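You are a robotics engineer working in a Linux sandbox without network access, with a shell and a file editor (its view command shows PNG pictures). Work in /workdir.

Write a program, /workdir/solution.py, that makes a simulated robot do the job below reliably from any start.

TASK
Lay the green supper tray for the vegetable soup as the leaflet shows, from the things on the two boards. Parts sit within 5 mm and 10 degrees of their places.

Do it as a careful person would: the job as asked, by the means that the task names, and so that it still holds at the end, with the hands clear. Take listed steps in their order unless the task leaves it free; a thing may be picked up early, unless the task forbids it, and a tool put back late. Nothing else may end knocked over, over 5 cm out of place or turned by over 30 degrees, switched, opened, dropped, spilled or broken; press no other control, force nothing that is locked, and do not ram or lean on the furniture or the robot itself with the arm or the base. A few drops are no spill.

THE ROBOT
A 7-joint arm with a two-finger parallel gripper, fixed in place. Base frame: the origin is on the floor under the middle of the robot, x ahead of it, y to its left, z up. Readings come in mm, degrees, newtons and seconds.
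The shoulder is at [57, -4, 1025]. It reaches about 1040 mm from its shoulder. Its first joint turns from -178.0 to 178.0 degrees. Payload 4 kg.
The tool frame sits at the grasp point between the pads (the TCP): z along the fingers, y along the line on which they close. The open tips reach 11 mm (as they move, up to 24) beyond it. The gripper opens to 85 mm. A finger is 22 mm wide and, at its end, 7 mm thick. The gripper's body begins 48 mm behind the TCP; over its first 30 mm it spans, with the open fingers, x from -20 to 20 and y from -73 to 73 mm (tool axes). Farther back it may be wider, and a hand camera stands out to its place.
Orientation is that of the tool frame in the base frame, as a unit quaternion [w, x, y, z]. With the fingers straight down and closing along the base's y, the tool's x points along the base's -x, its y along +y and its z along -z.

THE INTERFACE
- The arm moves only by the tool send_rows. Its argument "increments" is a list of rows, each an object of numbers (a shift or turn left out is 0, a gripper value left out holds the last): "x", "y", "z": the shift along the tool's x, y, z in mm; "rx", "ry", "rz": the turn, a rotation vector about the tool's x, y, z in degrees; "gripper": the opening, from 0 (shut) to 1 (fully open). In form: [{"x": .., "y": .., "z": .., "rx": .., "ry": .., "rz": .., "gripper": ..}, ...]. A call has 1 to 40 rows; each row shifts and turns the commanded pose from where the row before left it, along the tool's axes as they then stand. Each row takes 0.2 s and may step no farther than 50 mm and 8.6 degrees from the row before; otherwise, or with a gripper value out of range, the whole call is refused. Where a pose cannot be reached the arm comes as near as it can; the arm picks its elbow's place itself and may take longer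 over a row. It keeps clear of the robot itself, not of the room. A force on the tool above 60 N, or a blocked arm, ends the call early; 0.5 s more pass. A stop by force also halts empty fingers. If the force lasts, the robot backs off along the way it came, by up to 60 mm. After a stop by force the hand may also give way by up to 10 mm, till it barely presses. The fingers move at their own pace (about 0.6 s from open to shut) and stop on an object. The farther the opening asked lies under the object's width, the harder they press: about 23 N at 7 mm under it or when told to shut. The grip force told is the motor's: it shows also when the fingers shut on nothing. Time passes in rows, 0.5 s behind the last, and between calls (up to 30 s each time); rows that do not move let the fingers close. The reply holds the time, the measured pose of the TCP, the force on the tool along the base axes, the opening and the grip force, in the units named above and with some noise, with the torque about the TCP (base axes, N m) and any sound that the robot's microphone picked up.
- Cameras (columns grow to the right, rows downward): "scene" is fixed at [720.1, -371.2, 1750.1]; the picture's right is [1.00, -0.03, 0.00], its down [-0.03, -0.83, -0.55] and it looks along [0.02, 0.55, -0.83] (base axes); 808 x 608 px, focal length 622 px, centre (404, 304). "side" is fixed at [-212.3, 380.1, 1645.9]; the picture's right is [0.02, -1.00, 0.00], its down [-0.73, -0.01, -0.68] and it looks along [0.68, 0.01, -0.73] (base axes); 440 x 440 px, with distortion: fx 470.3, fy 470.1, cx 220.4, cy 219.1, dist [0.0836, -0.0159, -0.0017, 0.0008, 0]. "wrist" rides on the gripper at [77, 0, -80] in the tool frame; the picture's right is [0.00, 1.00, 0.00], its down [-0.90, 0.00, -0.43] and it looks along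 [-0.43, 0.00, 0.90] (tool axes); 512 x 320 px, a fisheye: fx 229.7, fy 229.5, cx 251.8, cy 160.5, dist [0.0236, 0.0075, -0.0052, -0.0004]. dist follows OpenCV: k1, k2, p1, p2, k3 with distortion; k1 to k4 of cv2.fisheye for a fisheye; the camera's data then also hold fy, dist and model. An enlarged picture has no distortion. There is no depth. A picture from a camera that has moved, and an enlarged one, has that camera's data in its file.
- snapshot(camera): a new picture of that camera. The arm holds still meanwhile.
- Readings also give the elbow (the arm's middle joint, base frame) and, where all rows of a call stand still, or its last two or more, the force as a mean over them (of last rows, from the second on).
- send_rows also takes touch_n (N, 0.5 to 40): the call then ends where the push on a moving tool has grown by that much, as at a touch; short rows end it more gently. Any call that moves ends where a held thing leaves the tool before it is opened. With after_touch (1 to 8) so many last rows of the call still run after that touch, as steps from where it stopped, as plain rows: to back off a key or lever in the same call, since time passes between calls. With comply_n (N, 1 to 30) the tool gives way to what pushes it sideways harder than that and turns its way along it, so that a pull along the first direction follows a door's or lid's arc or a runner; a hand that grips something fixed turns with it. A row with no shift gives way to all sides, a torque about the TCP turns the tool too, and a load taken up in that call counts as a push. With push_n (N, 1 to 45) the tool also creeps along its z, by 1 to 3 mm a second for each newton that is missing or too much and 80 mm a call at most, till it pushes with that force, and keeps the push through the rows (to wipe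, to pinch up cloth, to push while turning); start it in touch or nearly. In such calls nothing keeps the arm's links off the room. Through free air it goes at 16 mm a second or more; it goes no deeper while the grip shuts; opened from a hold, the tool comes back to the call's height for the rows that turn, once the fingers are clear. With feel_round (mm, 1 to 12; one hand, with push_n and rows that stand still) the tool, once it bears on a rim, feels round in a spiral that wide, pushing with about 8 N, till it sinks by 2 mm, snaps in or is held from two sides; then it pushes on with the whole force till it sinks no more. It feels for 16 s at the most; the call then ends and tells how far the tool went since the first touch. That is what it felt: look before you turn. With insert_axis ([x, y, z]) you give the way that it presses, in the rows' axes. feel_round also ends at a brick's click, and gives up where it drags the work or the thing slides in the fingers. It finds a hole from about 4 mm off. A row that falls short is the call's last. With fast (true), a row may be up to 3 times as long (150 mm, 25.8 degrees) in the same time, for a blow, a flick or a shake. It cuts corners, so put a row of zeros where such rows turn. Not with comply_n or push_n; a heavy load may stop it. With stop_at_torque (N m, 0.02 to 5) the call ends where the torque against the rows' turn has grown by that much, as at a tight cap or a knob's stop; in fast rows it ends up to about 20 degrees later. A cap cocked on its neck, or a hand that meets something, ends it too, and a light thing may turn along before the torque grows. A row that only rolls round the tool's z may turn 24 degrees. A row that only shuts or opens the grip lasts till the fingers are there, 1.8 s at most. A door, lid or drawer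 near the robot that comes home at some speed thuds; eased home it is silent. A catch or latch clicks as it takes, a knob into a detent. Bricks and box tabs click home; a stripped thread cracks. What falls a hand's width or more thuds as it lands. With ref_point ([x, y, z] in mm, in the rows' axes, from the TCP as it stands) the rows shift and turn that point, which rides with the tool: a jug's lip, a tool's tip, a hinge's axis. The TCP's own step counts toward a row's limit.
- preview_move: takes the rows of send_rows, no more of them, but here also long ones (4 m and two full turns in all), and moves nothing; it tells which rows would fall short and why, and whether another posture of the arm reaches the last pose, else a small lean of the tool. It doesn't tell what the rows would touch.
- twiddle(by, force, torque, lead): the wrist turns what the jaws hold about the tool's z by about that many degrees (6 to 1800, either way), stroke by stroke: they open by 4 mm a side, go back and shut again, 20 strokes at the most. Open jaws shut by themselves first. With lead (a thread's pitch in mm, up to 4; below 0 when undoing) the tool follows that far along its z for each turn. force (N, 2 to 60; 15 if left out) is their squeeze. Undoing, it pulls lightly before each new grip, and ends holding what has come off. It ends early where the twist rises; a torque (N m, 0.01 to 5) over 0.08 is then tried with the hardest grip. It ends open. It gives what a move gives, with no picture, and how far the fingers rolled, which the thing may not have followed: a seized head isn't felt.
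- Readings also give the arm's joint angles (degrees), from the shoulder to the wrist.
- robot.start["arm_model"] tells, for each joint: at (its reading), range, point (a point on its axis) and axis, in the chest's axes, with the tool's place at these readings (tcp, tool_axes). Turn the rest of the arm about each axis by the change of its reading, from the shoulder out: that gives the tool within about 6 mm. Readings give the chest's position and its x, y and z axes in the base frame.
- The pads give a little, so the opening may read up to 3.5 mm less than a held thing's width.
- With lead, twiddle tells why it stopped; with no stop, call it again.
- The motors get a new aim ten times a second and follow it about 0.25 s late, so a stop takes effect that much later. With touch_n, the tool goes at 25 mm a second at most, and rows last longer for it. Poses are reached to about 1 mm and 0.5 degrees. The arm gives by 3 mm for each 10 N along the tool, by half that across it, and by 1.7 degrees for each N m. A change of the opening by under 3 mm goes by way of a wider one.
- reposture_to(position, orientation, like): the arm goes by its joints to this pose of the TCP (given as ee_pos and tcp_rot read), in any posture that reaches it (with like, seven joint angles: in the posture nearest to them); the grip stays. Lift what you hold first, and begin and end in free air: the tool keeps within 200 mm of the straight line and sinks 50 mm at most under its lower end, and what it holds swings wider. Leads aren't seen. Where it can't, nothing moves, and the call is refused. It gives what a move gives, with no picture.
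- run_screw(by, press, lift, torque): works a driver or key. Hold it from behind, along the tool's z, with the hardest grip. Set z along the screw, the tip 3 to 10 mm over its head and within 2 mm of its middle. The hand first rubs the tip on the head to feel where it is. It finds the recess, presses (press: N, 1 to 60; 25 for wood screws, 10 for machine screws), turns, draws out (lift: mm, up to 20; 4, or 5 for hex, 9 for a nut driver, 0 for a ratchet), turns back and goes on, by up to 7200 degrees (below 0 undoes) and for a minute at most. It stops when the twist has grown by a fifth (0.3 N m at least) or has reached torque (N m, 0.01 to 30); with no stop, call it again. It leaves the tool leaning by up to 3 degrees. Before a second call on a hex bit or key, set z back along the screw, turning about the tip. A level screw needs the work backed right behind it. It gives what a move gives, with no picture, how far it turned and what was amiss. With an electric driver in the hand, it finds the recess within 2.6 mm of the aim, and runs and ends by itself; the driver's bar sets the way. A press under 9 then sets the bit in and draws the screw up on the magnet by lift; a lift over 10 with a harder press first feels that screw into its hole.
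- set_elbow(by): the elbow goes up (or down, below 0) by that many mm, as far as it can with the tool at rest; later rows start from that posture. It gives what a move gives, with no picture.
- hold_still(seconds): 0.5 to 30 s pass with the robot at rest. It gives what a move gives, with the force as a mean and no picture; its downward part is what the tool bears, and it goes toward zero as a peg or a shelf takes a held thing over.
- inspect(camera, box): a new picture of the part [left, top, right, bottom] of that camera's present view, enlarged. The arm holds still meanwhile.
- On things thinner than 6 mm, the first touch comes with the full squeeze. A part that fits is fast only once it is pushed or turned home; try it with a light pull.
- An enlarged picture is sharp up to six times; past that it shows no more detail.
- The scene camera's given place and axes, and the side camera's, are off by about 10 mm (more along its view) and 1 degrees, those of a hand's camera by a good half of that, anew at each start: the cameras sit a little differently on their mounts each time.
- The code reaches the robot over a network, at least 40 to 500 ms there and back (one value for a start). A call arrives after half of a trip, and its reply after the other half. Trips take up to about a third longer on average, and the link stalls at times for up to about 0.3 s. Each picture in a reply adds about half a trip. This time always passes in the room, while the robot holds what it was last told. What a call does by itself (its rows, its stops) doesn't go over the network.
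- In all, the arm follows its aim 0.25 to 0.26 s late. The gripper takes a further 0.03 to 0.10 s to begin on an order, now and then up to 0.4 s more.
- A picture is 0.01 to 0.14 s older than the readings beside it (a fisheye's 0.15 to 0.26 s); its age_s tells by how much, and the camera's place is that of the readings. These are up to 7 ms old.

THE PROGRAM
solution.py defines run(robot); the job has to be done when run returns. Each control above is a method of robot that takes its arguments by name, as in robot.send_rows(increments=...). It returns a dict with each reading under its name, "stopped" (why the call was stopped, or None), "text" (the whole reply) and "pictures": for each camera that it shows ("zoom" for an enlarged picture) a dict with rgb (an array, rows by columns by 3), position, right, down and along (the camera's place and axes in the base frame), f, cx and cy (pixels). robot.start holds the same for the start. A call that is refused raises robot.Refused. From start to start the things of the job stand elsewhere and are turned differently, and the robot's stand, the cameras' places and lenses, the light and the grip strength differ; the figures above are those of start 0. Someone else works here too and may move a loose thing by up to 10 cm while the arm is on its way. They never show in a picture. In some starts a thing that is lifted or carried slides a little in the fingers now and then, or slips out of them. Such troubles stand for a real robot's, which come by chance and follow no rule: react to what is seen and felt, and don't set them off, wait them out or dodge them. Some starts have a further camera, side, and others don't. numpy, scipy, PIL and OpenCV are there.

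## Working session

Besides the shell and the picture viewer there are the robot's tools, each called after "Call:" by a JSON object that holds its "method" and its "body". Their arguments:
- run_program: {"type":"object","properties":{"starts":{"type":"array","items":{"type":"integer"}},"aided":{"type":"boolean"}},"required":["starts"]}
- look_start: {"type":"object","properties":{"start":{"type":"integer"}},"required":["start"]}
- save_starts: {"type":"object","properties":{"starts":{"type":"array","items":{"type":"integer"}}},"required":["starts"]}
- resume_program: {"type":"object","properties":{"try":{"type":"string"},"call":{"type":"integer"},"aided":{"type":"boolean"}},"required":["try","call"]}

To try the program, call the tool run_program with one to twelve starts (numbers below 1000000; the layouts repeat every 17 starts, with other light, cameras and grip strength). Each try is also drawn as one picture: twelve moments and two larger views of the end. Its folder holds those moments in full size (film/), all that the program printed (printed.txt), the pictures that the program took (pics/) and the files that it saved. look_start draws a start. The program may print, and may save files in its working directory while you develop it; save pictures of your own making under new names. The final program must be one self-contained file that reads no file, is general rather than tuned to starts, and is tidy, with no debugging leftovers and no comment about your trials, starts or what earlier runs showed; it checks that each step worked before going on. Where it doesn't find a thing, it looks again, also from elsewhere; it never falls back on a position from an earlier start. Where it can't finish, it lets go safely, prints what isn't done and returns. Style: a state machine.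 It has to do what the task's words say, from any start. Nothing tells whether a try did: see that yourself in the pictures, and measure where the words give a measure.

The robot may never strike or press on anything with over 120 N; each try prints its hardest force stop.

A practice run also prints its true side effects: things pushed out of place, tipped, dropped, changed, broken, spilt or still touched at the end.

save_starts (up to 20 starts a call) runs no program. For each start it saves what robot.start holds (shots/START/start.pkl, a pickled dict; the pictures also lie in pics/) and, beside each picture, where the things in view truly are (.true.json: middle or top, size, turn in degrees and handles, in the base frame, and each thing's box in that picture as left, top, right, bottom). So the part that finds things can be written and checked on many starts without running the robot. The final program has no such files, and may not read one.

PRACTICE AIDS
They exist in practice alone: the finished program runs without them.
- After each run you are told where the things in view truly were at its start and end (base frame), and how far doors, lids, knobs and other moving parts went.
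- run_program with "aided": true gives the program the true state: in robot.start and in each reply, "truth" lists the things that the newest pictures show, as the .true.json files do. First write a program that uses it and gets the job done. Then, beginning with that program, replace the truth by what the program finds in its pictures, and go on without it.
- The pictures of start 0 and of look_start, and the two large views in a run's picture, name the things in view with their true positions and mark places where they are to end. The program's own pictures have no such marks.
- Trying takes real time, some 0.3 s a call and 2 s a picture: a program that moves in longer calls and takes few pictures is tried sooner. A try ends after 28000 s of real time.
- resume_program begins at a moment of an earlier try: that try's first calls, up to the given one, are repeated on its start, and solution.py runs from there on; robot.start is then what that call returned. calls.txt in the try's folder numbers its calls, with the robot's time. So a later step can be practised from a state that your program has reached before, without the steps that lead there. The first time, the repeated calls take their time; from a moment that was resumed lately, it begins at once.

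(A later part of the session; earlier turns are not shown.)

```bash
cd /workdir; cat src/g_watch.py dev/hooks.py dev/ed.py dev/log.sh dev/plantest.py
```

```text
# ---------------------------------------------------------------- looking

TABLE_HEIGHT = 730.0                   # until the survey has measured it
SIGHT = CAMERA_IN_TOOL @ turn(x=14)    # looks into the middle of what the fingers leave free
SIGHT_PITCH = angle_between(SIGHT[:3, 2], UP)
SURE = 0.72                            # a share of edges that a displaced shape does not reach
LOOSE = 5, 5, 5, 6, 6, 5               # the spread of a fit in which a thing may lean


class Watcher:
    """Moves the hand camera about and keeps the world's things up to date from its pictures."""

    def __init__(self, robot, arm, world):
        self.robot, self.arm, self.world = robot, arm, world
        self.lens = robot.start['pictures']['wrist']
        self.mount, self.white = shift(), np.full(3, 200.0)

    def picture(self, target, radius):
        """An enlarged picture of all within a radius of the target, from where the hand is."""
        local = apply(inverse(self.arm.tool @ CAMERA_IN_TOOL @ self.mount), target)
        centre, focal = np.array([self.lens['cx'], self.lens['cy']]), self.lens['f']
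        limits = centre - [0.78 * focal, centre[1]], centre + [0.78 * focal, 0.68 * focal]
        middle = centre + focal * np.radians(angle_between(local, UP)) * unit(local[:2])
        middle = np.clip(middle, limits[0] + 30, limits[1] - 30)
        half = focal * np.arctan(radius / np.linalg.norm(local))
        part = np.clip([middle - half, middle + half], *limits).astype(int).ravel().tolist()
        picture = Picture(self.robot.inspect(camera='wrist', box=part)['pictures']['zoom'], self.arm.gap)
        picture.pose, picture.white = picture.given @ self.mount, self.white
        return picture

    def go(self, tool):
        self.arm.travel(Relief(self.world).route(self.arm.aim, tool, hand_shape(round(self.arm.gap)).points))

    def viewpoint(self, target, away, aside=0, slant=0):
        """A clear pose within reach from which the camera sees the target; None if there is none."""
        relief, hand = Relief(self.world), hand_shape(round(self.arm.gap)).points
        changes = product((0, -25, 25, -50, 50, -80, 80), (0, 10, 20, 30, 40, -15), (0, 40, 80))
        for turned, steeper, farther in sorted(changes, key=lambda c: abs(c[0]) / 2 + abs(c[1]) + c[2] / 5):
            tool = downward(bearing(target) + aside + turned, SIGHT_PITCH + slant + steeper)
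            tool = shift(*(target - apply(tool @ SIGHT, (0, 0, away + farther)))) @ tool
            if reach_margin(tool) > 8 and relief.above(apply(tool, hand), relief.roof).min() > 10:
                return tool
        return None

    def views(self, target, away, ways=((0, 0),), radius=None):
        """Pictures of a target from each (aside, slant) that the arm can take."""
        pictures = []
        for way in ways:
            tool = self.viewpoint(target, away, *way)
            if tool is not None:
                self.go(tool)
                pictures.append(self.picture(target, radius or 0.62 * away))
        return pictures

    def tidy_arm(self, target):
        """Brings a stray elbow back, high above the target."""
        high = self.viewpoint(target, 350) if self.arm.askew else None
        if high is not None:
            self.go(high)
            self.arm.reposture(high)

    def all_round(self, target, away):
        return self.views(target, away, ((0, 0), (-60, 18), (60, 18)))

    # ------------------------------------------------------------ the first survey

    def tray_in(self, pictures, centre, radius):
        return search(Thing('tray', TRAY, shift()), pictures, [],
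                      lambda spots: np.full(len(spots), self.world.table), centre, radius)

    def glimpse_tray(self):
        """Roughly where the tray is: by the fixed camera, or else by looking round with the hand."""
        rows, columns = self.robot.start['pictures']['scene']['rgb'].shape[:2]
        scene = Picture(self.robot.inspect(camera='scene', box=[0, 0, columns, rows])['pictures']['zoom'])
        scene.white = white_of([scene])
        match = self.tray_in([scene], SHOULDER + [350, 0, 0], 800)
        for direction in (0, 40, -40, 80, -80):
            if match.colour > 0.55 and match.edges > 0.25:
                return match.thing
            spot = apply(turn(z=direction), (600, 0, self.world.table))
            self.arm.reposture(self.viewpoint(spot, 420))
            pictures = self.views(spot, 420, radius=1000)
            pictures[0].white = white_of(pictures)
            match = self.tray_in(pictures, spot, 400)
        raise Setback('the green tray is not to be seen')

    def survey(self, stagger):
        """Calibrates the hand camera on the tablecloth, then finds the tray, the boards and the parts."""
        world = self.world
        glimpse = self.glimpse_tray()
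        self.arm.reposture(self.viewpoint(glimpse.middle, 340, 0, 14))
        self.arm.open_to(FULL_OPENING)
        along = glimpse.pose[:3, 0] * np.sign(np.cross(glimpse.middle, glimpse.pose[:3, 0])[2])
        pictures = []
        for sideways, aside, slant in ((-330, 10, 10), (0, -70, -10), (0, 0, 10), (0, 70, 0), (330, 0, 10)):
            target = glimpse.middle + along * (sideways + stagger)
            pictures += self.views(target, 340, [(aside + stagger / 4, slant)], radius=1000)
        self.white = white_of(pictures)
        for picture in pictures:
            picture.white = self.white
        calibration = calibrate(pictures, world.table)
        if calibration is None:
            raise Setback('the pictures of the tablecloth do not agree')
        self.mount, world.table = calibration
        match = self.tray_in(pictures, glimpse.middle, 130)
        if not match.good:
            raise Setback('the green tray is not where it was glimpsed')
        world.tray, world.boards, world.ribs, world.parts = match.thing, [], [], {}
        if world.tray.pose[:3, 1] @ world.tray.middle < 0:    # the diner sits on the robot's side
            world.tray.pose = world.tray.pose @ turn(z=180)
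        self.find_boards(pictures)
        self.find_parts()

    def find_boards(self, pictures):
        world = self.world
        for _ in range(2):
            match = search(Thing('board', BOARD, shift()), pictures, [],
                           lambda spots: np.where(vacant(spots, world.supports, 90), world.table, np.nan),
                           world.tray.middle, 520, keep=6)
            if match.edges < 0.4 or match.colour < 0.25:
                raise Setback('a board is not to be seen')
            world.boards.append(match.thing)

    def find_parts(self):
        world = self.world
        scenes = [(board, self.views(board.middle, 320, ((0, 0), (50, 15), (-50, 15)))) for board in world.boards]
        for name, shape in SHAPES.items():
            part, others = Thing(name, shape, shift()), world.others(None)
            matches = []
            for board, pictures in scenes:
                if not any(match.good and match.edges > 0.55 for match in matches):
                    def floor(spots):
                        return np.where(vacant(spots, [board], 0), np.nan, self.free_floor(spots, others))

                    matches.append(search(part, pictures, others, floor, board.middle, 170))
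            match = best_of(matches)
            part.pose = match.thing.pose
            if not match.good and not self.find(part, [thing.middle for thing in world.supports]):
                raise Setback(f'the {name} is not to be seen')
            world.parts[name] = part
            if shape is TOAST:
                world.ribs.append(Thing('ribs', RIBS, part.pose))
            scenes.sort(key=lambda scene: distance(scene[0].pose, part.pose))

    # ------------------------------------------------------------ keeping track

    def free_floor(self, spots, others):
        return np.where(vacant(spots, others, 6), self.world.floor(spots), np.nan)

    def refit(self, thing, pictures):
        """The best match of a resting thing: where it was, or as far off as someone may have pushed it."""
        others = self.world.others(thing)

        def floor(spots):
            return np.full(len(spots), self.world.table) if thing.shape is TRAY else self.free_floor(spots, others)

        match = track(thing, pictures, others, thing.sliding)
        if match.edges < SURE or not match.good:
            elsewhere = search(thing, pictures, others, floor, thing.middle, 115, keep=3)
            if elsewhere.good and elsewhere.quality > match.quality + 0.05:
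                match = elsewhere
        if thing.period == 180 and match.thing.pose[:3, 0] @ thing.pose[:3, 0] < 0:
            match.thing = replace(thing, pose=match.thing.pose @ turn(z=180))
        return match

    def confirm(self, thing, pictures):
        """Takes a resting thing's pose from the pictures; a new spot has to bear a look from three sides."""
        match = self.refit(thing, pictures)
        if match.good and match.thing.has_left(thing.pose):
            match = self.refit(thing, self.all_round(match.thing.middle, 200 + thing.shape.radius / 2))
        if match.good:
            self.world.put(thing, match.thing.pose)
        return match.good

    def doubtful(self, thing, pictures):
        """Whether pictures that should show a thing well do not."""
        match = judge(thing, pictures, self.world.others(thing))
        return match.sight > 0.55 * len(pictures) and match.edges < 0.33

    def refresh(self, pictures, but=None):
        """Follows up every thing that the pictures show to have left its spot."""
        for thing in [self.world.tray, *self.world.others(but)]:
            if self.doubtful(thing, pictures) and not self.confirm(thing, pictures) and thing.shape is not TRAY:
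                self.find(thing, [thing.middle])

    def settle(self, part):
        """A close look from three sides at a part that may lean; tells whether it was seen."""
        pictures, others = self.all_round(part.middle, 240), self.world.others(part)
        match = track(part, pictures, others, LOOSE)
        if match.good:
            part.pose = match.thing.pose
            corners = apply(part.pose, part.shape.corners)
            sunk = corners[:, 2].min() - self.world.floor(corners).max()
            if part.lean < 3 and abs(sunk) < 3:
                level = shift(*part.middle) @ swing(part.pose[:3, 2], UP) @ shift(*-part.middle) @ part.pose
                part.pose = shift(z=self.world.floor(corners).max() - level[2, 3]) @ level
                part.pose = refine(part, pictures, others, part.sliding).pose
            self.refresh(pictures, but=part)
        return match.good

    def find(self, part, spots):
        """Looks for a part, standing or fallen, about each spot in turn; tells whether it was found."""
        world, others = self.world, self.world.others(part)
        relief = Relief(world, without=part)

        def on_things(points):
            tops = points[:, 2] - relief.above(points, relief.maps[0])
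            return np.where(vacant(points, others, 6), np.nan, np.maximum(tops, world.floor(points)))

        for spot in spots:
            spot = np.append(spot[:2], world.table + 20)
            pictures = self.all_round(spot, 310)
            matches = [Match(part, 0.0, 0.0, 0.0)]
            if len(world.parts) == len(SHAPES):
                matches.append(track(replace(part, pose=world.place_of(part)), pictures, others, LOOSE))
            for floor, pose in product((lambda points: self.free_floor(points, others), on_things), part.shape.rests):
                if not any(match.good and match.edges > 0.6 for match in matches):
                    matches.append(search(replace(part, pose=pose), pictures, others, floor, spot, 170, loose=True))
            match = best_of(matches)
            if match.quality > 0.42:
                was, part.pose = part.pose, match.thing.pose
                if self.settle(part):
                    return True
                part.pose = was
        return False


# ---- DEV HOOKS
import pickle, time, traceback
NAMES={'cruet block':'cruet block','salt pot':'salt pot','pepper pot':'pepper pot','olive oil cruet':'olive oil cruet','almond oil cruet':'almond oil cruet','yellow saucer':'saucer','yellow bowl':'bowl','toast rack':'toast rack','yellow spoon':'spoon','green supper tray':'tray'}
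DEV=dict(pics=[],lines=[],truth=[],t=0,job=None,state='',trace=[])
def dlog(*a): DEV['lines'].append(f"{DEV['t']:6.1f} "+' '.join(str(x) for x in a))
def terr(th):
    c=[t for t in DEV['truth'] if NAMES.get(t['name'])==th.name or (t['name']=='toast half' and th.shape is TOAST)]
    if not c: return ''
    mid=apply(th.pose,(0,0,{'spoon':11,'saucer':10,'tray':8}.get(th.shape.kind,th.shape.height/2))); t=min(c,key=lambda t:np.linalg.norm(mid-t['centre']))
    return f"ERR {(mid-t['centre']).round(1)} tilt {th.lean:.0f}/{t['tilt']}"+(f" yaw {wrap(yaw(th.pose)-t['yaw']+(90 if th.shape.kind=='rack' else 0),180):.1f}" if th.turns else '')
def wrapf(owner,name,after):
    f=owner[name] if isinstance(owner,dict) else getattr(owner,name)
    def g(*a,**k):
        t=time.process_time(); r=f(*a,**k); after(r,time.process_time()-t,*a,**k); return r
    if isinstance(owner,dict): owner[name]=g
    else: setattr(owner,name,g)
def _read(r,dt,arm,reply):
    DEV['t']=reply['time']; DEV['truth']=reply.get('truth') or DEV['truth']
    DEV['trace'].append((reply['time'],DEV['state'],arm.tool.copy(),arm.gap,arm.squeeze,arm.force,arm.joints,reply.get('truth')))
    extra=[l for l in reply['text'].split('\n') if not l.startswith(('time','ee_pos','tcp_rot','contact_f','moment','finger_gap','grasp_f','joint','elbow','chest','stopped in row','mean force'))]
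    if extra or reply['stopped']: dlog('   !!',(reply['stopped'] or '')[:70],str(extra)[:200],reply['ee_pos'],reply['contact_force'])
wrapf(Arm,'read',_read)
def _pic(p,dt,w,*a):
    DEV['pics'].append(dict(t=DEV['t'],state=DEV['state'],jpg=cv2.imencode('.jpg',p.rgb,[1,95,cv2.IMWRITE_JPEG_SAMPLING_FACTOR,cv2.IMWRITE_JPEG_SAMPLING_FACTOR_444])[1],given=p.given,f=p.focal,c=p.centre,gap=w.arm.gap,tool=w.arm.tool.copy(),mount=w.mount,white=w.white,truth=DEV['truth'],table=w.world.table,
        things=[(t.name,t.pose.copy()) for t in w.world.supports+w.world.others(None)])); dlog('   pic',len(DEV['pics'])-1)
wrapf(Watcher,'picture',_pic)
def _m(tag):
    def f(m,dt,th,pics,*a,**k):
        if tag=='search' or not any(fr.name=='search' for fr in traceback.extract_stack()):
            dlog(f"   {tag} {th.name} n{len(pics)} {m.edges:.2f}/{m.colour:.2f}/{m.sight:.1f}",'' if m.good else 'NOTGOOD',f"at {m.thing.middle.round(1)} lean {m.thing.lean:.0f}"+(f" moved {np.linalg.norm(m.thing.middle-th.middle):.1f}" if tag=='track' else ''),terr(m.thing),f'{dt:.1f}s')
    return f
wrapf(globals(),'search',_m('search')); wrapf(globals(),'track',_m('track'))
wrapf(globals(),'calibrate',lambda r,dt,*a:dlog('   calibrate',None if r is None else (r[0][:3,3].round(1),rotation_vector(r[0]).round(2),round(r[1],1))))
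wrapf(Arm,'can_follow',lambda r,dt,*a:r or dlog('   CANNOT FOLLOW'))
wrapf(Arm,'reposture',lambda r,dt,a,g:dlog('   reposture',np.round(a.joints)))
wrapf(Watcher,'doubtful',lambda r,dt,w,th,p:r and dlog('   DOUBT',th.name))
def _state(name):
    f=getattr(Job,name)
    def g(self):
        DEV['state']=f"{self.part.name if self.part else ''} {name}"; a=self.arm; x=''
        if name=='reach': x=f"score {self.plan.score:.1f} pick {hand_angles(self.part.pose@self.plan.grasp.tool)[0]:.0f} {hand_angles(self.part.pose@self.plan.grasp.tool)[1].round()} place {hand_angles(self.world.place_of(self.part)@self.plan.twist@self.plan.grasp.tool)[0]:.0f}"
        if name=='release': x=f"seat err {(a.tool[:3,3]-self.seat()[:3,3]).round(1)} F {a.force}"
        if name=='release': DEV['out']=unit((a.tool[:3,3]-self.world.place_of(self.part)[:3,3])*[1,1,0]) if self.plan.grasp.width<5 else unit(a.tool[:3,0]*[1,1,0])
        if name in('next_step','choose_grasp') and self.part and self.part.name in LEAFLET: o=DEV.get('out',UP); d=self.part.pose[:3,3]-self.world.place_of(self.part)[:3,3]; x=f"misplaced {np.round(self.world.misplacement(self.part),1)} out/side {d@o:.1f} {d@np.cross(UP,o):.1f} {terr(self.part)}"
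        if name!='next_step' or x: dlog(DEV['state'],f'gap {a.gap} sq {a.squeeze}',x)
        try: return f(self)
        except (Setback,self.robot.Refused) as e: dlog('SETBACK',e); raise
    setattr(Job,name,g)
for _n in 'survey next_step look look_at_base choose_grasp reach grip carry set_down release review recover put_back give_up withdraw'.split(): _state(_n)
def run(robot):
    job=Job(robot)
    try: job.run()
    finally:
        if job.world.tray and len(job.world.parts)==12: dlog('FINAL',[(n[:6],*np.round(job.world.misplacement(job.world.parts[n]),1).tolist()) for n in LEAFLET])
        print('t',DEV['t'],'cpu',round(time.process_time()),'relaid',[n for n,k in job.layings.items() if k>1])
        open('log.txt','w').write('\n'.join(DEV['lines'])+'\n'); pickle.dump(DEV['pics'],open('pics.pkl','wb')); pickle.dump(DEV['trace'],open('trace.pkl','wb'))
wrapf(Relief,'carrying_route',lambda r,dt,rel,s,g,h,l:dlog('   route',[(*apply(p,l.mean(0))[:2].round().astype(int).tolist(),int(apply(p,l)[:,2].min()-730)) for p in r[1][::max(1,len(r[1])//7)]],f'{dt:.1f}s'))

# injected drops, for practising the recovery
DROPS=%DROPS%
_carry_to=Job.carry_to; _dropped=Counter()
def carry_to(self,goal):
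    n=self.part.name; arm=self.arm
    if _dropped[n]>=DROPS.get(self.part.shape.kind,0) or not DEV['state'].endswith('carry') or distance(arm.aim,goal)<60: return _carry_to(self,goal)
    _dropped[n]+=1; rng=np.random.default_rng(int(DEV['t']*1000))
    legs=Relief(self.world,without=self.part).carrying_route(arm.aim,goal,hand_shape(round(arm.gap)).points,apply(self.held,self.part.shape.points))
    P=[p for leg in legs for p in eased(leg,120)]; d=np.cumsum([1.5]+[1.5+distance(a,b) for a,b in zip(P,P[1:])]); k=max(2,min(len(P)-3,int(np.searchsorted(d,rng.uniform(.05,.98)*d[-1]))))
    arm.send(P[:k-2]) if k>40 else None
    Q=P[k-2 if k>40 else 0:k+2]; o=arm.gap+(14 if self.plan.grasp.width<5 else 7)
    rows=rows_through(arm.aim,Q); rows[-3]['gripper']=o/85
    arm.read(self.robot.send_rows(increments=rows)); arm.aim=Q[-1]
    dlog('   INJECTED DROP',apply(Q[-2]@self.held,self.part.shape.middle).round(),'height',int(apply(Q[-2]@self.held,self.part.shape.points)[:,2].min()-730))
    arm.move(shift(z=30)@arm.aim); arm.squeeze=0
    self.check_hold()
Job.carry_to=carry_to
def sub(path, old, new):
    s=open(path).read(); assert s.count(old)==1,(path,old[:60],s.count(old)); open(path,'w').write(s.replace(old,new))
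def cut(path, first, nxt, new):
    s=open(path).read(); a=s.index(first); b=s.index(nxt,a+1) if nxt else len(s); open(path,'w').write(s[:a]+new+s[b:])
#!/bin/sh
# short view of a run's log
grep -v "   pic\| look gap\| grip gap\| carry gap\| set_down gap\|as much as was\|choose_grasp" $1/log.txt | sed 's/gap [0-9.]* sq [0-9.]*//; s/ at \[[^]]*\]//; s/  */ /g' | cut -c1-${2:-170}
from dev.lib import *
import json
def show(w,th,aside=False):
    t=time.time(); P=[] if aside else plans_for(w,th); d=P[0].score if P else None
    if not P or P[0].score<5: P=stagings_for(w,th)
    if not P: print(th.name,'NO PLAN'); return
    p=P[0]; goal=(w.place_of(th) if p.stage is None else p.stage)@p.twist; pick=th.pose@p.grasp.tool; place=goal@p.grasp.tool; rel=Relief(w,th); g=p.grasp
    cl=[rel.clearance(apply(x,hand_shape(round(o)).points)) for x,o in((pick,g.opening),(place,release_opening(g)))]
    T=inverse(w.tray.pose)
    print(f'{th.name[:9]:9s} {p.score:5.1f} w{g.width} h{hand_angles(pick)[0]:4.0f}>{hand_angles(place)[0]:4.0f} lean {np.linalg.norm(hand_angles(pick)[1]):2.0f}>{np.linalg.norm(hand_angles(place)[1]):2.0f} cl',np.round(cl,1),'' if p.stage is None else f'STAGE {apply(T@goal,th.shape.middle).round()} up {goal[2,:3].round(1)} (direct {d})',f'{time.time()-t:.1f}s')
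    th.pose=goal
    return p
def chain(w,th):
    for _ in range(5):
        p=show(w,th)
        if not p or p.stage is None: break
    th.pose=w.place_of(th)
if __name__=='__main__':
  for k in sys.argv[1:]:
    w=world_from(json.load(open(f'shots/{k}/pics/000_scene.true.json'))['things']); print('layout',k); rng=np.random.default_rng(int(k))
    w.ribs=[Thing('r',RIBS,t.pose) for t in w.parts.values() if t.shape is TOAST]
    for n in LEAFLET:
        th=w.parts[n]; chain(w,th)
        for r in range(1,len(th.shape.rests)):
            if n in('pepper pot','olive oil cruet','middle toast') or (n=='cruet block' and r==1): continue
            sp=rng.uniform(0,360); print('  fallen',r,round(sp))
            th.pose=(w.tray.pose@shift(0,-40,3.2) if 'toast ' not in n+' ' or 'rack' in n else w.boards[1].pose@shift(-60,20,9))@(shift(60,0,0) if 'rack' in n else shift())@turn(z=sp if n!='cruet block' else 0)@th.shape.rests[r]; chain(w,th)
    print('unload')
    for n in list(LEAFLET)[::-1]:
        if LEAFLET[n][0]!='tray': show(w,w.parts[n],True)
```

```bash
cd /workdir; cat src/e_picture.py src/f_fit.py
```

```text
# ---------------------------------------------------------------- pictures

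# Brightness, redness and yellowness of each colour, and how widely each of the three varies.
COLOURS = {
    'almond': ((-0.55, 0.08, 0.62), (0.35, 0.06, 0.18)), 'beech': ((-0.6, 0.21, 0.34), (0.4, 0.05, 0.07)),
    'black': ((-1.4, 0.02, 0.06), (0.45, 0.08, 0.1)), 'cream': ((-0.3, 0.02, 0.11), (0.35, 0.04, 0.06)),
    'green': ((-0.6, -0.36, 0.13), (0.6, 0.15, 0.08)), 'navy': ((-1.3, -0.08, -0.15), (0.4, 0.1, 0.16)),
    'olive': ((-1.2, -0.2, 0.5), (0.4, 0.15, 0.28)), 'purple': ((-1.3, 0.42, -0.28), (0.4, 0.13, 0.2)),
    'red': ((-0.95, 0.48, 0.33), (0.4, 0.1, 0.1)), 'steel': ((-0.5, 0.02, 0.1), (0.45, 0.04, 0.06)),
    'toast': ((-0.7, 0.28, 0.63), (0.7, 0.07, 0.13)), 'walnut': ((-1.15, 0.25, 0.21), (0.4, 0.07, 0.08)),
    'white': ((-0.15, 0.02, 0.09), (0.45, 0.05, 0.07)), 'yellow': ((-0.55, 0.19, 0.97), (0.4, 0.05, 0.22)),
}
TONE_AXES = np.array([[1 / 3, 1 / 3, 1 / 3], [1, -1, 0], [0, 1, -1]])
CHANCE = 0.35    # how well a shape matches where there is no such thing
DIRECTIONS = 8


def sample(image, pixels):
    """The image's values at pixel positions, zero outside it."""
    flat = pixels.reshape(-1, 2).astype(np.float32)
    grid = np.resize(flat, (len(flat) // 1000 + 1, 1000, 2))
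    values = cv2.remap(image, grid, None, cv2.INTER_LINEAR).reshape(-1, *image.shape[2:])
    return values[:len(flat)].reshape(*pixels.shape[:-1], *image.shape[2:])


def camera_pose(data):
    pose = np.eye(4)
    pose[:3] = np.column_stack([data['right'], data['down'], data['along'], data['position']])
    return pose


class Picture:
    """An enlarged picture, which is free of distortion, with the hand as it stood."""

    def __init__(self, data, opening=None):
        self.rgb = data['rgb']
        self.given = self.pose = camera_pose(data)
        self.focal, self.centre = data['f'], np.array([data['cx'], data['cy']]) - 0.5
        self.hand = None
        if opening is not None:
            self.hand = Thing('hand', hand_shape(round(opening)), self.given @ inverse(CAMERA_IN_TOOL))
        self.white = np.full(3, 200.0)
        self.maps = {}

    @property
    def eye(self):
        return self.pose[:3, 3]

    def project(self, points):
        local = (points - self.eye) @ self.pose[:3, :3]
        return self.centre + self.focal * local[..., :2] / np.maximum(local[..., 2:], 1.0)

    def scale(self, points):
        """Pixels for each mm at the points."""
        return self.focal / np.maximum((points - self.eye) @ self.pose[:3, 2], 1.0)

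    def rays(self, pixels):
        """In the camera's own axes."""
        return np.column_stack([(pixels - self.centre) / self.focal, np.ones(len(pixels))])

    def shows(self, pixels):
        return ((pixels > 3) & (pixels < np.array(self.rgb.shape[1::-1]) - 4)).all(-1)

    def cover(self, things):
        """A mask of the pixels that none of the things hides."""
        mask = np.ones(self.rgb.shape[:2], np.uint8)
        for thing in things:
            for solid in thing.shape.solids:
                corners = apply(thing.pose, solid.corners)
                if ((corners - self.eye) @ self.pose[:3, 2]).min() > 15:
                    cv2.fillConvexPoly(mask, cv2.convexHull(self.project(corners).round().astype(np.int32)), 0)
        return mask

    @cached_property
    def free(self):
        return cv2.erode(self.cover([self.hand] if self.hand else []), np.ones((7, 7)))

    def light(self, blur):
        """The picture against the cloth's white."""
        return cv2.GaussianBlur((self.rgb / self.white).astype(np.float32), None, blur) + 0.05

    @cached_property
    def tones(self):
        """Logarithmic brightness, redness and yellowness."""
        return cv2.transform(np.log(self.light(0.8)), TONE_AXES)

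    @cached_property
    def slopes(self):
        """The products xx, xy and yy of the tones' gradients."""
        sharp, mean = self.light(0.8), self.light(6)
        x, y = (cv2.transform(cv2.Sobel(sharp, -1, *order, scale=1 / 8) / mean, TONE_AXES * [[1], [1.8], [1.3]])
                for order in ((1, 0), (0, 1)))
        return np.dstack([(x * x).sum(2), (x * y).sum(2), (y * y).sum(2)])

    def colour_map(self, colour):
        """How much better than chance each pixel matches a colour."""
        if colour not in self.maps:
            self.maps[colour] = (colour_match(self.tones, colour) - CHANCE) * self.free
        return self.maps[colour]

    def edge_map(self, direction, slack):
        """How much better than chance an edge of that direction shows within so many pixels."""
        if (direction, slack) not in self.maps:
            strength = edge_match(edge_contrast(self.slopes, direction * np.pi / DIRECTIONS)).astype(np.float32)
            near = cv2.dilate(strength, cv2.getStructuringElement(cv2.MORPH_ELLIPSE, (2 * slack + 1,) * 2))
            self.maps[direction, slack] = (cv2.GaussianBlur(near, None, slack / 2) - CHANCE) * self.free
        return self.maps[direction, slack]


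def colour_match(tones, colour):
    middle, spread = np.float32(COLOURS[colour])
    return 1 / (1 + ((((tones - middle) / spread) ** 2).sum(-1) / 4) ** 2)


def edge_contrast(slopes, angle):
    """The squared gradient across an edge that runs at this angle, less that along it."""
    xx, xy, yy = np.moveaxis(slopes, -1, 0)
    along = xx * np.cos(angle) ** 2 + xy * np.sin(2 * angle) + yy * np.sin(angle) ** 2
    return np.maximum(xx + yy - 5 * along, 0)


def edge_match(contrast):
    return contrast / (contrast + 0.03 ** 2)


def white_of(pictures):
    """The colour of the cloth's ground, which is the commonest bright and nearly grey one."""
    pixels = np.vstack([picture.rgb[::4, ::4][picture.free[::4, ::4] > 0] for picture in pictures]) + 1.0
    pixels, white = pixels[pixels.max(1) < 254], np.ones(3)
    for spread in (0.3, 0.12, 0.08):
        grey = pixels[np.ptp(np.log(pixels / white), axis=1) < spread]
        white = np.median(grey[grey.sum(1) >= np.median(grey.sum(1))], axis=0)
    return white


def peak_offset(before, peak, after):
    """Where the parabola through three samples has its top."""
    return 0.5 * (before - after) / np.minimum(before - 2 * peak + after, -1e-9)


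def cloth_matches(pictures, table, reach):
    """Pairs of rays, from two pictures each, to the same spot of the tablecloth's print."""
    half, size = 20, 1300
    origin = np.append(np.mean([picture.eye[:2] for picture in pictures], axis=0) - size / 2, table)
    ground = origin + np.dstack([*np.meshgrid(np.arange(size), np.arange(size)), np.zeros((size, size))])
    plans = []
    for picture in pictures:
        pixels = picture.project(ground).astype(np.float32)
        sharp = cv2.remap(picture.free, pixels, None, cv2.INTER_NEAREST) & (picture.scale(ground) > 0.45)
        plans.append((cv2.remap(picture.tones[..., 1].copy(), pixels, None, cv2.INTER_CUBIC),
                      cv2.erode(sharp, np.ones((2 * half, 2 * half)))))
    matches = []
    for a, (plan, usable) in enumerate(plans):
        spots = cv2.goodFeaturesToTrack(plan, 250, 0.05, 20, mask=usable, blockSize=11)
        for (x, y), b in product([] if spots is None else spots[:, 0].astype(int), range(a + 1, len(plans))):
            wide = half + reach
            if not (plans[b][1][y, x] and wide <= min(x, y) and max(x, y) < size - wide):
                continue
            likeness = cv2.matchTemplate(plans[b][0][y - wide:y + wide + 1, x - wide:x + wide + 1],
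                                         plan[y - half:y + half + 1, x - half:x + half + 1], cv2.TM_CCOEFF_NORMED)
            _, best, _, (i, j) = cv2.minMaxLoc(likeness)
            if best > 0.85 and 0 < min(i, j) and max(i, j) < 2 * reach:
                moved = (i - reach + peak_offset(*likeness[j, i - 1:i + 2]),
                         j - reach + peak_offset(*likeness[j - 1:j + 2, i]), 0)
                matches.append([[k, *pictures[k].rays(pictures[k].project(spot[None]))[0]]
                                for k, spot in ((a, ground[y, x]), (b, ground[y, x] + moved))])
    return np.array(matches).reshape(-1, 2, 4)


def calibrate(pictures, table):
    """How the hand camera sits on its mount and how high the table is; None if the pictures don't tell."""
    def mount(values):
        return shift(*values[:3]) @ turn(*values[3:6])

    def misfit(values):
        poses = np.array([picture.given @ mount(values) for picture in pictures])[matches[..., 0].astype(int)]
        rays = np.einsum('mkij,mkj->mki', poses[..., :3, :3], matches[..., 1:])
        spots = poses[..., :2, 3] + rays[..., :2] * ((values[6] - poses[..., 2, 3]) / rays[..., 2])[..., None]
        return (spots[:, 0] - spots[:, 1]).ravel()

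    values = np.array([0, 0, 0, 0, 0, 0, table], float)
    for reach, tolerance in ((25, 2.0), (3, 0.4)):
        matches = cloth_matches(pictures, values[6], reach)
        if len(matches) < 60:
            return None
        values = least_squares(misfit, values, loss='cauchy', f_scale=tolerance).x
        for picture in pictures:
            picture.pose = picture.given @ mount(values)
    return (mount(values), float(values[6])) if np.median(np.abs(misfit(values))) < 0.5 else None


# ---------------------------------------------------------------- fitting shapes to pictures

SCATTER = np.vstack([np.zeros(6), np.random.default_rng(0).normal(size=(400, 6))])


def hidden(thing, points, eye, grown):
    """Which points the thing hides from the eye."""
    back = inverse(thing.pose)
    points, eye = apply(back, points), apply(back, eye)
    directions = unit(eye - points)
    blocked = np.zeros(len(points), bool)
    near = np.linalg.norm(np.cross(thing.shape.middle - points, directions), axis=1) < thing.shape.radius + grown
    for solid in thing.shape.solids if near.any() else []:
        entry, leaving = solid.span(points[near], directions[near], grown)
        blocked[near] |= (leaving > np.maximum(entry, 1.0)) & (entry < np.linalg.norm(eye - points[near], axis=1) - 25)
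    return blocked


def in_sight(points, picture, others):
    """Which points are in the picture, with neither the hand nor the other things before them."""
    blocked = ~picture.shows(picture.project(points))
    for other in [*others, *([picture.hand] if picture.hand else [])]:
        blocked |= hidden(other, points, picture.eye, 1.2)
    return ~blocked


def edge_points(thing, picture, count):
    """Evenly spread points on the edges that a picture should show of a thing, and the edges' directions."""
    eye = apply(inverse(thing.pose), picture.eye)
    segments = [np.stack([line, np.roll(line, 1, axis=0)], axis=1) for line in thing.shape.lines]
    segments += [solid.seen_edges(eye) for solid in thing.shape.solids if thing.shape.outlined]
    starts, ends = apply(thing.pose, np.vstack(segments)).transpose(1, 0, 2)
    lengths = np.linalg.norm(np.cross(ends - starts, unit(starts - picture.eye)), axis=1)
    lengths *= lengths > 0.3 * np.linalg.norm(ends - starts, axis=1)
    at = (np.arange(count) + 0.5) / count * lengths.sum()
    k = np.searchsorted(np.cumsum(lengths), at)
    back = ((np.cumsum(lengths)[k] - at) / lengths[k])[:, None]
    points = ends[k] * (1 - back) + starts[k] * back
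    front = ~hidden(thing, points, picture.eye, -0.4)
    return points[front], unit(ends[k] - starts[k])[front]


@lru_cache(maxsize=None)
def painted_points(shape):
    """Points on a shape's coloured faces, with their normals and colours."""
    points, normals, colours = [], [], []
    for solid in shape.solids:
        if solid.colour:
            on_faces, outward = solid.surface(shape.radius / 7)
            points.append(on_faces)
            normals.append(outward)
            colours.append(np.where(outward[:, 2] > 0.95, solid.top_colour, solid.colour))
    return np.vstack(points), np.vstack(normals), np.concatenate(colours)


def face_points(thing, picture):
    """Painted points that face the camera, with their colours and their shares of the view."""
    points, normals, colours = painted_points(thing.shape)
    points = apply(thing.pose, points)
    facing = np.einsum('ij,ij->i', normals @ thing.pose[:3, :3].T, unit(picture.eye - points))
    front = facing > 0.25
    front[front] = ~hidden(thing, points[front], picture.eye, -0.4)
    return points[front], colours[front], facing[front] / max(facing[front].sum(), 1e-9)


def edge_angles(picture, points, tangents):
    step = picture.project(points + 0.1 * tangents) - picture.project(points)
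    return np.arctan2(step[..., 1], step[..., 0])


def rate_moves(thing, pictures, moves, slack):
    """Roughly how well the thing would match the pictures after each of some small moves."""
    scores = np.zeros(len(moves))
    for picture in pictures:
        def pixels(points):
            return picture.project(points @ moves[:, :3, :3].transpose(0, 2, 1) + moves[:, None, :3, 3])

        points, tangents = edge_points(thing, picture, 90)
        directions = np.round(edge_angles(picture, points, tangents) * DIRECTIONS / np.pi).astype(int) % DIRECTIONS
        radius = int(2 ** np.clip(np.round(np.log2(slack * picture.scale(thing.middle))), 0, 3))
        for direction in np.unique(directions):
            there = pixels(points[directions == direction])
            scores += sample(picture.edge_map(direction, radius), there).sum(1) / len(points)
        points, colours, shares = face_points(thing, picture)
        for colour in np.unique(colours):
            there = pixels(points[colours == colour])
            scores += sample(picture.colour_map(colour), there) @ shares[colours == colour]
    return scores


class Edges:
    """The edges that a picture shows close to those expected of a thing."""

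    def __init__(self, thing, picture, others, reach):
        points, tangents = edge_points(thing, picture, 320)
        seen = in_sight(points, picture, others)
        self.share = seen.sum() / max(len(seen), 1)
        self.points, tangents = points[seen], tangents[seen]
        self.across = unit(np.cross(tangents, self.points - picture.eye))
        self.pixel = 1 / picture.scale(thing.middle)
        step = min(0.6 * self.pixel, reach / 4)
        offsets = np.arange(-reach - step, reach + 2 * step, step)
        slopes = sample(picture.slopes, picture.project(self.points[:, None] + offsets[:, None] * self.across[:, None]))
        contrast = edge_contrast(slopes, edge_angles(picture, self.points, tangents)[:, None])
        before, here, after = contrast[:, :-2], contrast[:, 1:-1], contrast[:, 2:]
        peaks = (here > before) & (here >= after)
        self.strengths = edge_match(here) * peaks
        self.offsets = offsets[1:-1] + step * np.where(peaks, peak_offset(before, here, after), 0)
        self.tolerance = float(np.hypot(0.45, 0.7 * self.pixel))

    def weights(self, expected, tolerance):
        return self.strengths * np.exp(-0.5 * ((self.offsets - expected) / tolerance) ** 2)


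def moved_by(change, frame):
    """The move in the base frame that shifts and turns by six values in another frame."""
    return frame @ shift(*change[:3]) @ turn(*change[3:]) @ inverse(frame)


def refine(thing, pictures, others, spread, frame=None, start=None):
    """Fits the thing's pose to the pictures' edges, from where it is or from another start.

    spread says how far it may well have shifted along and turned about the axes of frame.
    """
    frame = shift(*thing.middle) if frame is None else frame
    stiffness = np.diag(1 / np.maximum(spread, 1e-4) ** 2)
    begun = inverse(frame) @ (start or thing).pose @ inverse(thing.pose) @ frame
    change = np.append(begun[:3, 3], rotation_vector(begun))
    for reach in (4.5, 3.0, 2.0):
        trial = replace(thing, pose=moved_by(change, frame) @ thing.pose)
        found = [Edges(trial, picture, others, reach) for picture in pictures]
        pivot = apply(frame, change[:3])
        levers = [np.hstack([edges.across @ frame[:3, :3],
                             np.radians(np.cross(edges.points - pivot, edges.across)) @ frame[:3, :3]])
                  for edges in found]
        step = np.zeros(6)
        for looseness in np.geomspace(reach / 2, reach / 6, 7):
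            system, pull = stiffness.copy(), -stiffness @ change
            for edges, lever in zip(found, levers):
                weights = edges.weights((lever @ step)[:, None], max(looseness, edges.tolerance))
                total = weights.sum(1) + 1e-9
                trust = total / (total + 0.25) * 0.1 / edges.tolerance ** 2
                system += lever.T @ (lever * trust[:, None])
                pull += lever.T @ (trust * (weights * edges.offsets).sum(1) / total)
            step = np.linalg.solve(system, pull)
        change += step
    return replace(thing, pose=moved_by(change, frame) @ thing.pose)


@dataclass
class Match:
    thing: Thing
    edges: float      # the share of its visible edges that the pictures bear out
    colour: float     # the same for its colours
    sight: float      # how much of it is in sight, summed over the pictures

    @property
    def quality(self):
        return (self.edges + 0.6 * self.colour) / 1.6

    @property
    def evidence(self):
        return self.sight * (self.quality - CHANCE)

    @property
    def good(self):
        return self.quality > 0.45 and self.edges > 0.4 and self.colour > 0.22 and self.sight > 0.2


def judge(thing, pictures, others):
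    """How well the pictures bear out a thing; not at all where it would only be a twin's double."""
    edges, colour, sight = 0.0, 0.0, 1e-9
    double = any(other.shape is thing.shape and thing.shape.hull.holds(apply(inverse(other.pose), thing.middle), 4)
                 for other in others)
    for picture in [] if double else pictures:
        found = Edges(thing, picture, others, 2.0)
        points, colours, shares = face_points(thing, picture)
        shares = shares * in_sight(points, picture, others)
        if found.share > 0.1 and shares.any():
            tones = sample(picture.tones, picture.project(points))
            colour += found.share * sum(colour_match(tones[colours == name], name) @ shares[colours == name]
                                        for name in np.unique(colours)) / shares.sum()
            edges += found.share * found.weights(0, found.tolerance).max(1).mean()
            sight += found.share
    return Match(thing, edges / sight, colour / sight, sight)


def moves_of(changes, frame):
    """moved_by for many changes at once."""
    moves = np.tile(np.eye(4), (len(changes), 1, 1))
    moves[:, :3, :3] = Rotation.from_rotvec(changes[:, 3:], degrees=True).as_matrix()
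    moves[:, :3, 3] = changes[:, :3]
    return frame @ moves @ inverse(frame)


def home_in(thing, pictures, spread, frame):
    """Takes the thing to where it matches best, by ever smaller moves; spread is that of the first ones."""
    spread, change = np.array(spread, float), np.zeros(6)
    size = max(*spread[:3], *np.radians(spread[3:]) * thing.shape.radius)
    for share in 0.6 ** np.arange(np.log(0.7 / size) / np.log(0.6)):
        changes = change + SCATTER * spread * share
        here = moved_by(change, frame)
        moves = moves_of(changes, frame) @ inverse(here)
        scores = rate_moves(replace(thing, pose=here @ thing.pose), pictures, moves, size * share / 2)
        change = changes[(scores - 0.004 * ((changes / np.maximum(spread, 1e-4)) ** 2).sum(1)).argmax()]
    return replace(thing, pose=moved_by(change, frame) @ thing.pose)


def track(thing, pictures, others, spread, frame=None):
    """The best match of a thing close to its expected pose."""
    frame = shift(*thing.middle) if frame is None else frame
    near, far = (judge(refine(thing, pictures, others, spread, frame, start), pictures, others)
                 for start in (thing, home_in(thing, pictures, spread, frame)))
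    return far if far.quality > near.quality + 0.02 else near


def best_of(matches):
    return max(matches, key=lambda match: (match.good, match.evidence))


def search(thing, pictures, others, floor, centre, radius, keep=4, loose=False):
    """The best match of a thing that rests, turned anyhow, within a radius of the centre.

    floor gives the height that it would rest on at each spot, or NaN where it cannot be.
    A loose thing may also lean on something.
    """
    step = max(5.0, thing.shape.radius / 8)
    spin_step = np.degrees(step / thing.shape.radius)
    tiles = int(np.ceil(radius / max(90, thing.shape.radius)))
    half = radius / tiles
    inner = grid(*[np.arange(step / 2 - half, half, step)] * 2, [0])
    middle = thing.middle
    rise = middle[2] - thing.bottom
    seeds = []
    for tile in grid(*[np.arange(half - radius, radius, 2 * half)] * 2, [0]) + centre:
        spots = tile + inner
        spots[:, 2] = floor(spots) + rise
        spots = spots[np.isfinite(spots[:, 2])]
        if not len(spots):
            continue
        tile = np.median(spots, axis=0)
        showing = [picture for picture in pictures if picture.shows(picture.project(spots)).mean() > 0.1]
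        moves = moves_of(np.pad(spots - tile, ((0, 0), (0, 3))), np.eye(4))
        for spin in np.arange(0, thing.period, spin_step) if thing.turns else [0]:
            trial = replace(thing, pose=shift(*tile) @ turn(z=spin) @ shift(*-middle) @ thing.pose)
            scores = rate_moves(trial, showing, moves, step / 2)
            seeds += [(scores[k], spots[k], moves[k] @ trial.pose) for k in np.argsort(-scores)[:40]]
    spread = np.array([step, step, 6 * loose, 7 * loose, 7 * loose, spin_step * thing.turns])
    chosen, matches = [], [Match(thing, 0.0, 0.0, 0.0)]
    for score, spot, pose in sorted(seeds, key=lambda seed: -seed[0]):
        if score > 0 and len(chosen) < keep and all(np.linalg.norm(spot - other) > 2 * step for other in chosen):
            chosen.append(spot)
            matches.append(track(replace(thing, pose=pose), pictures, others, spread))
    return best_of(matches)
```

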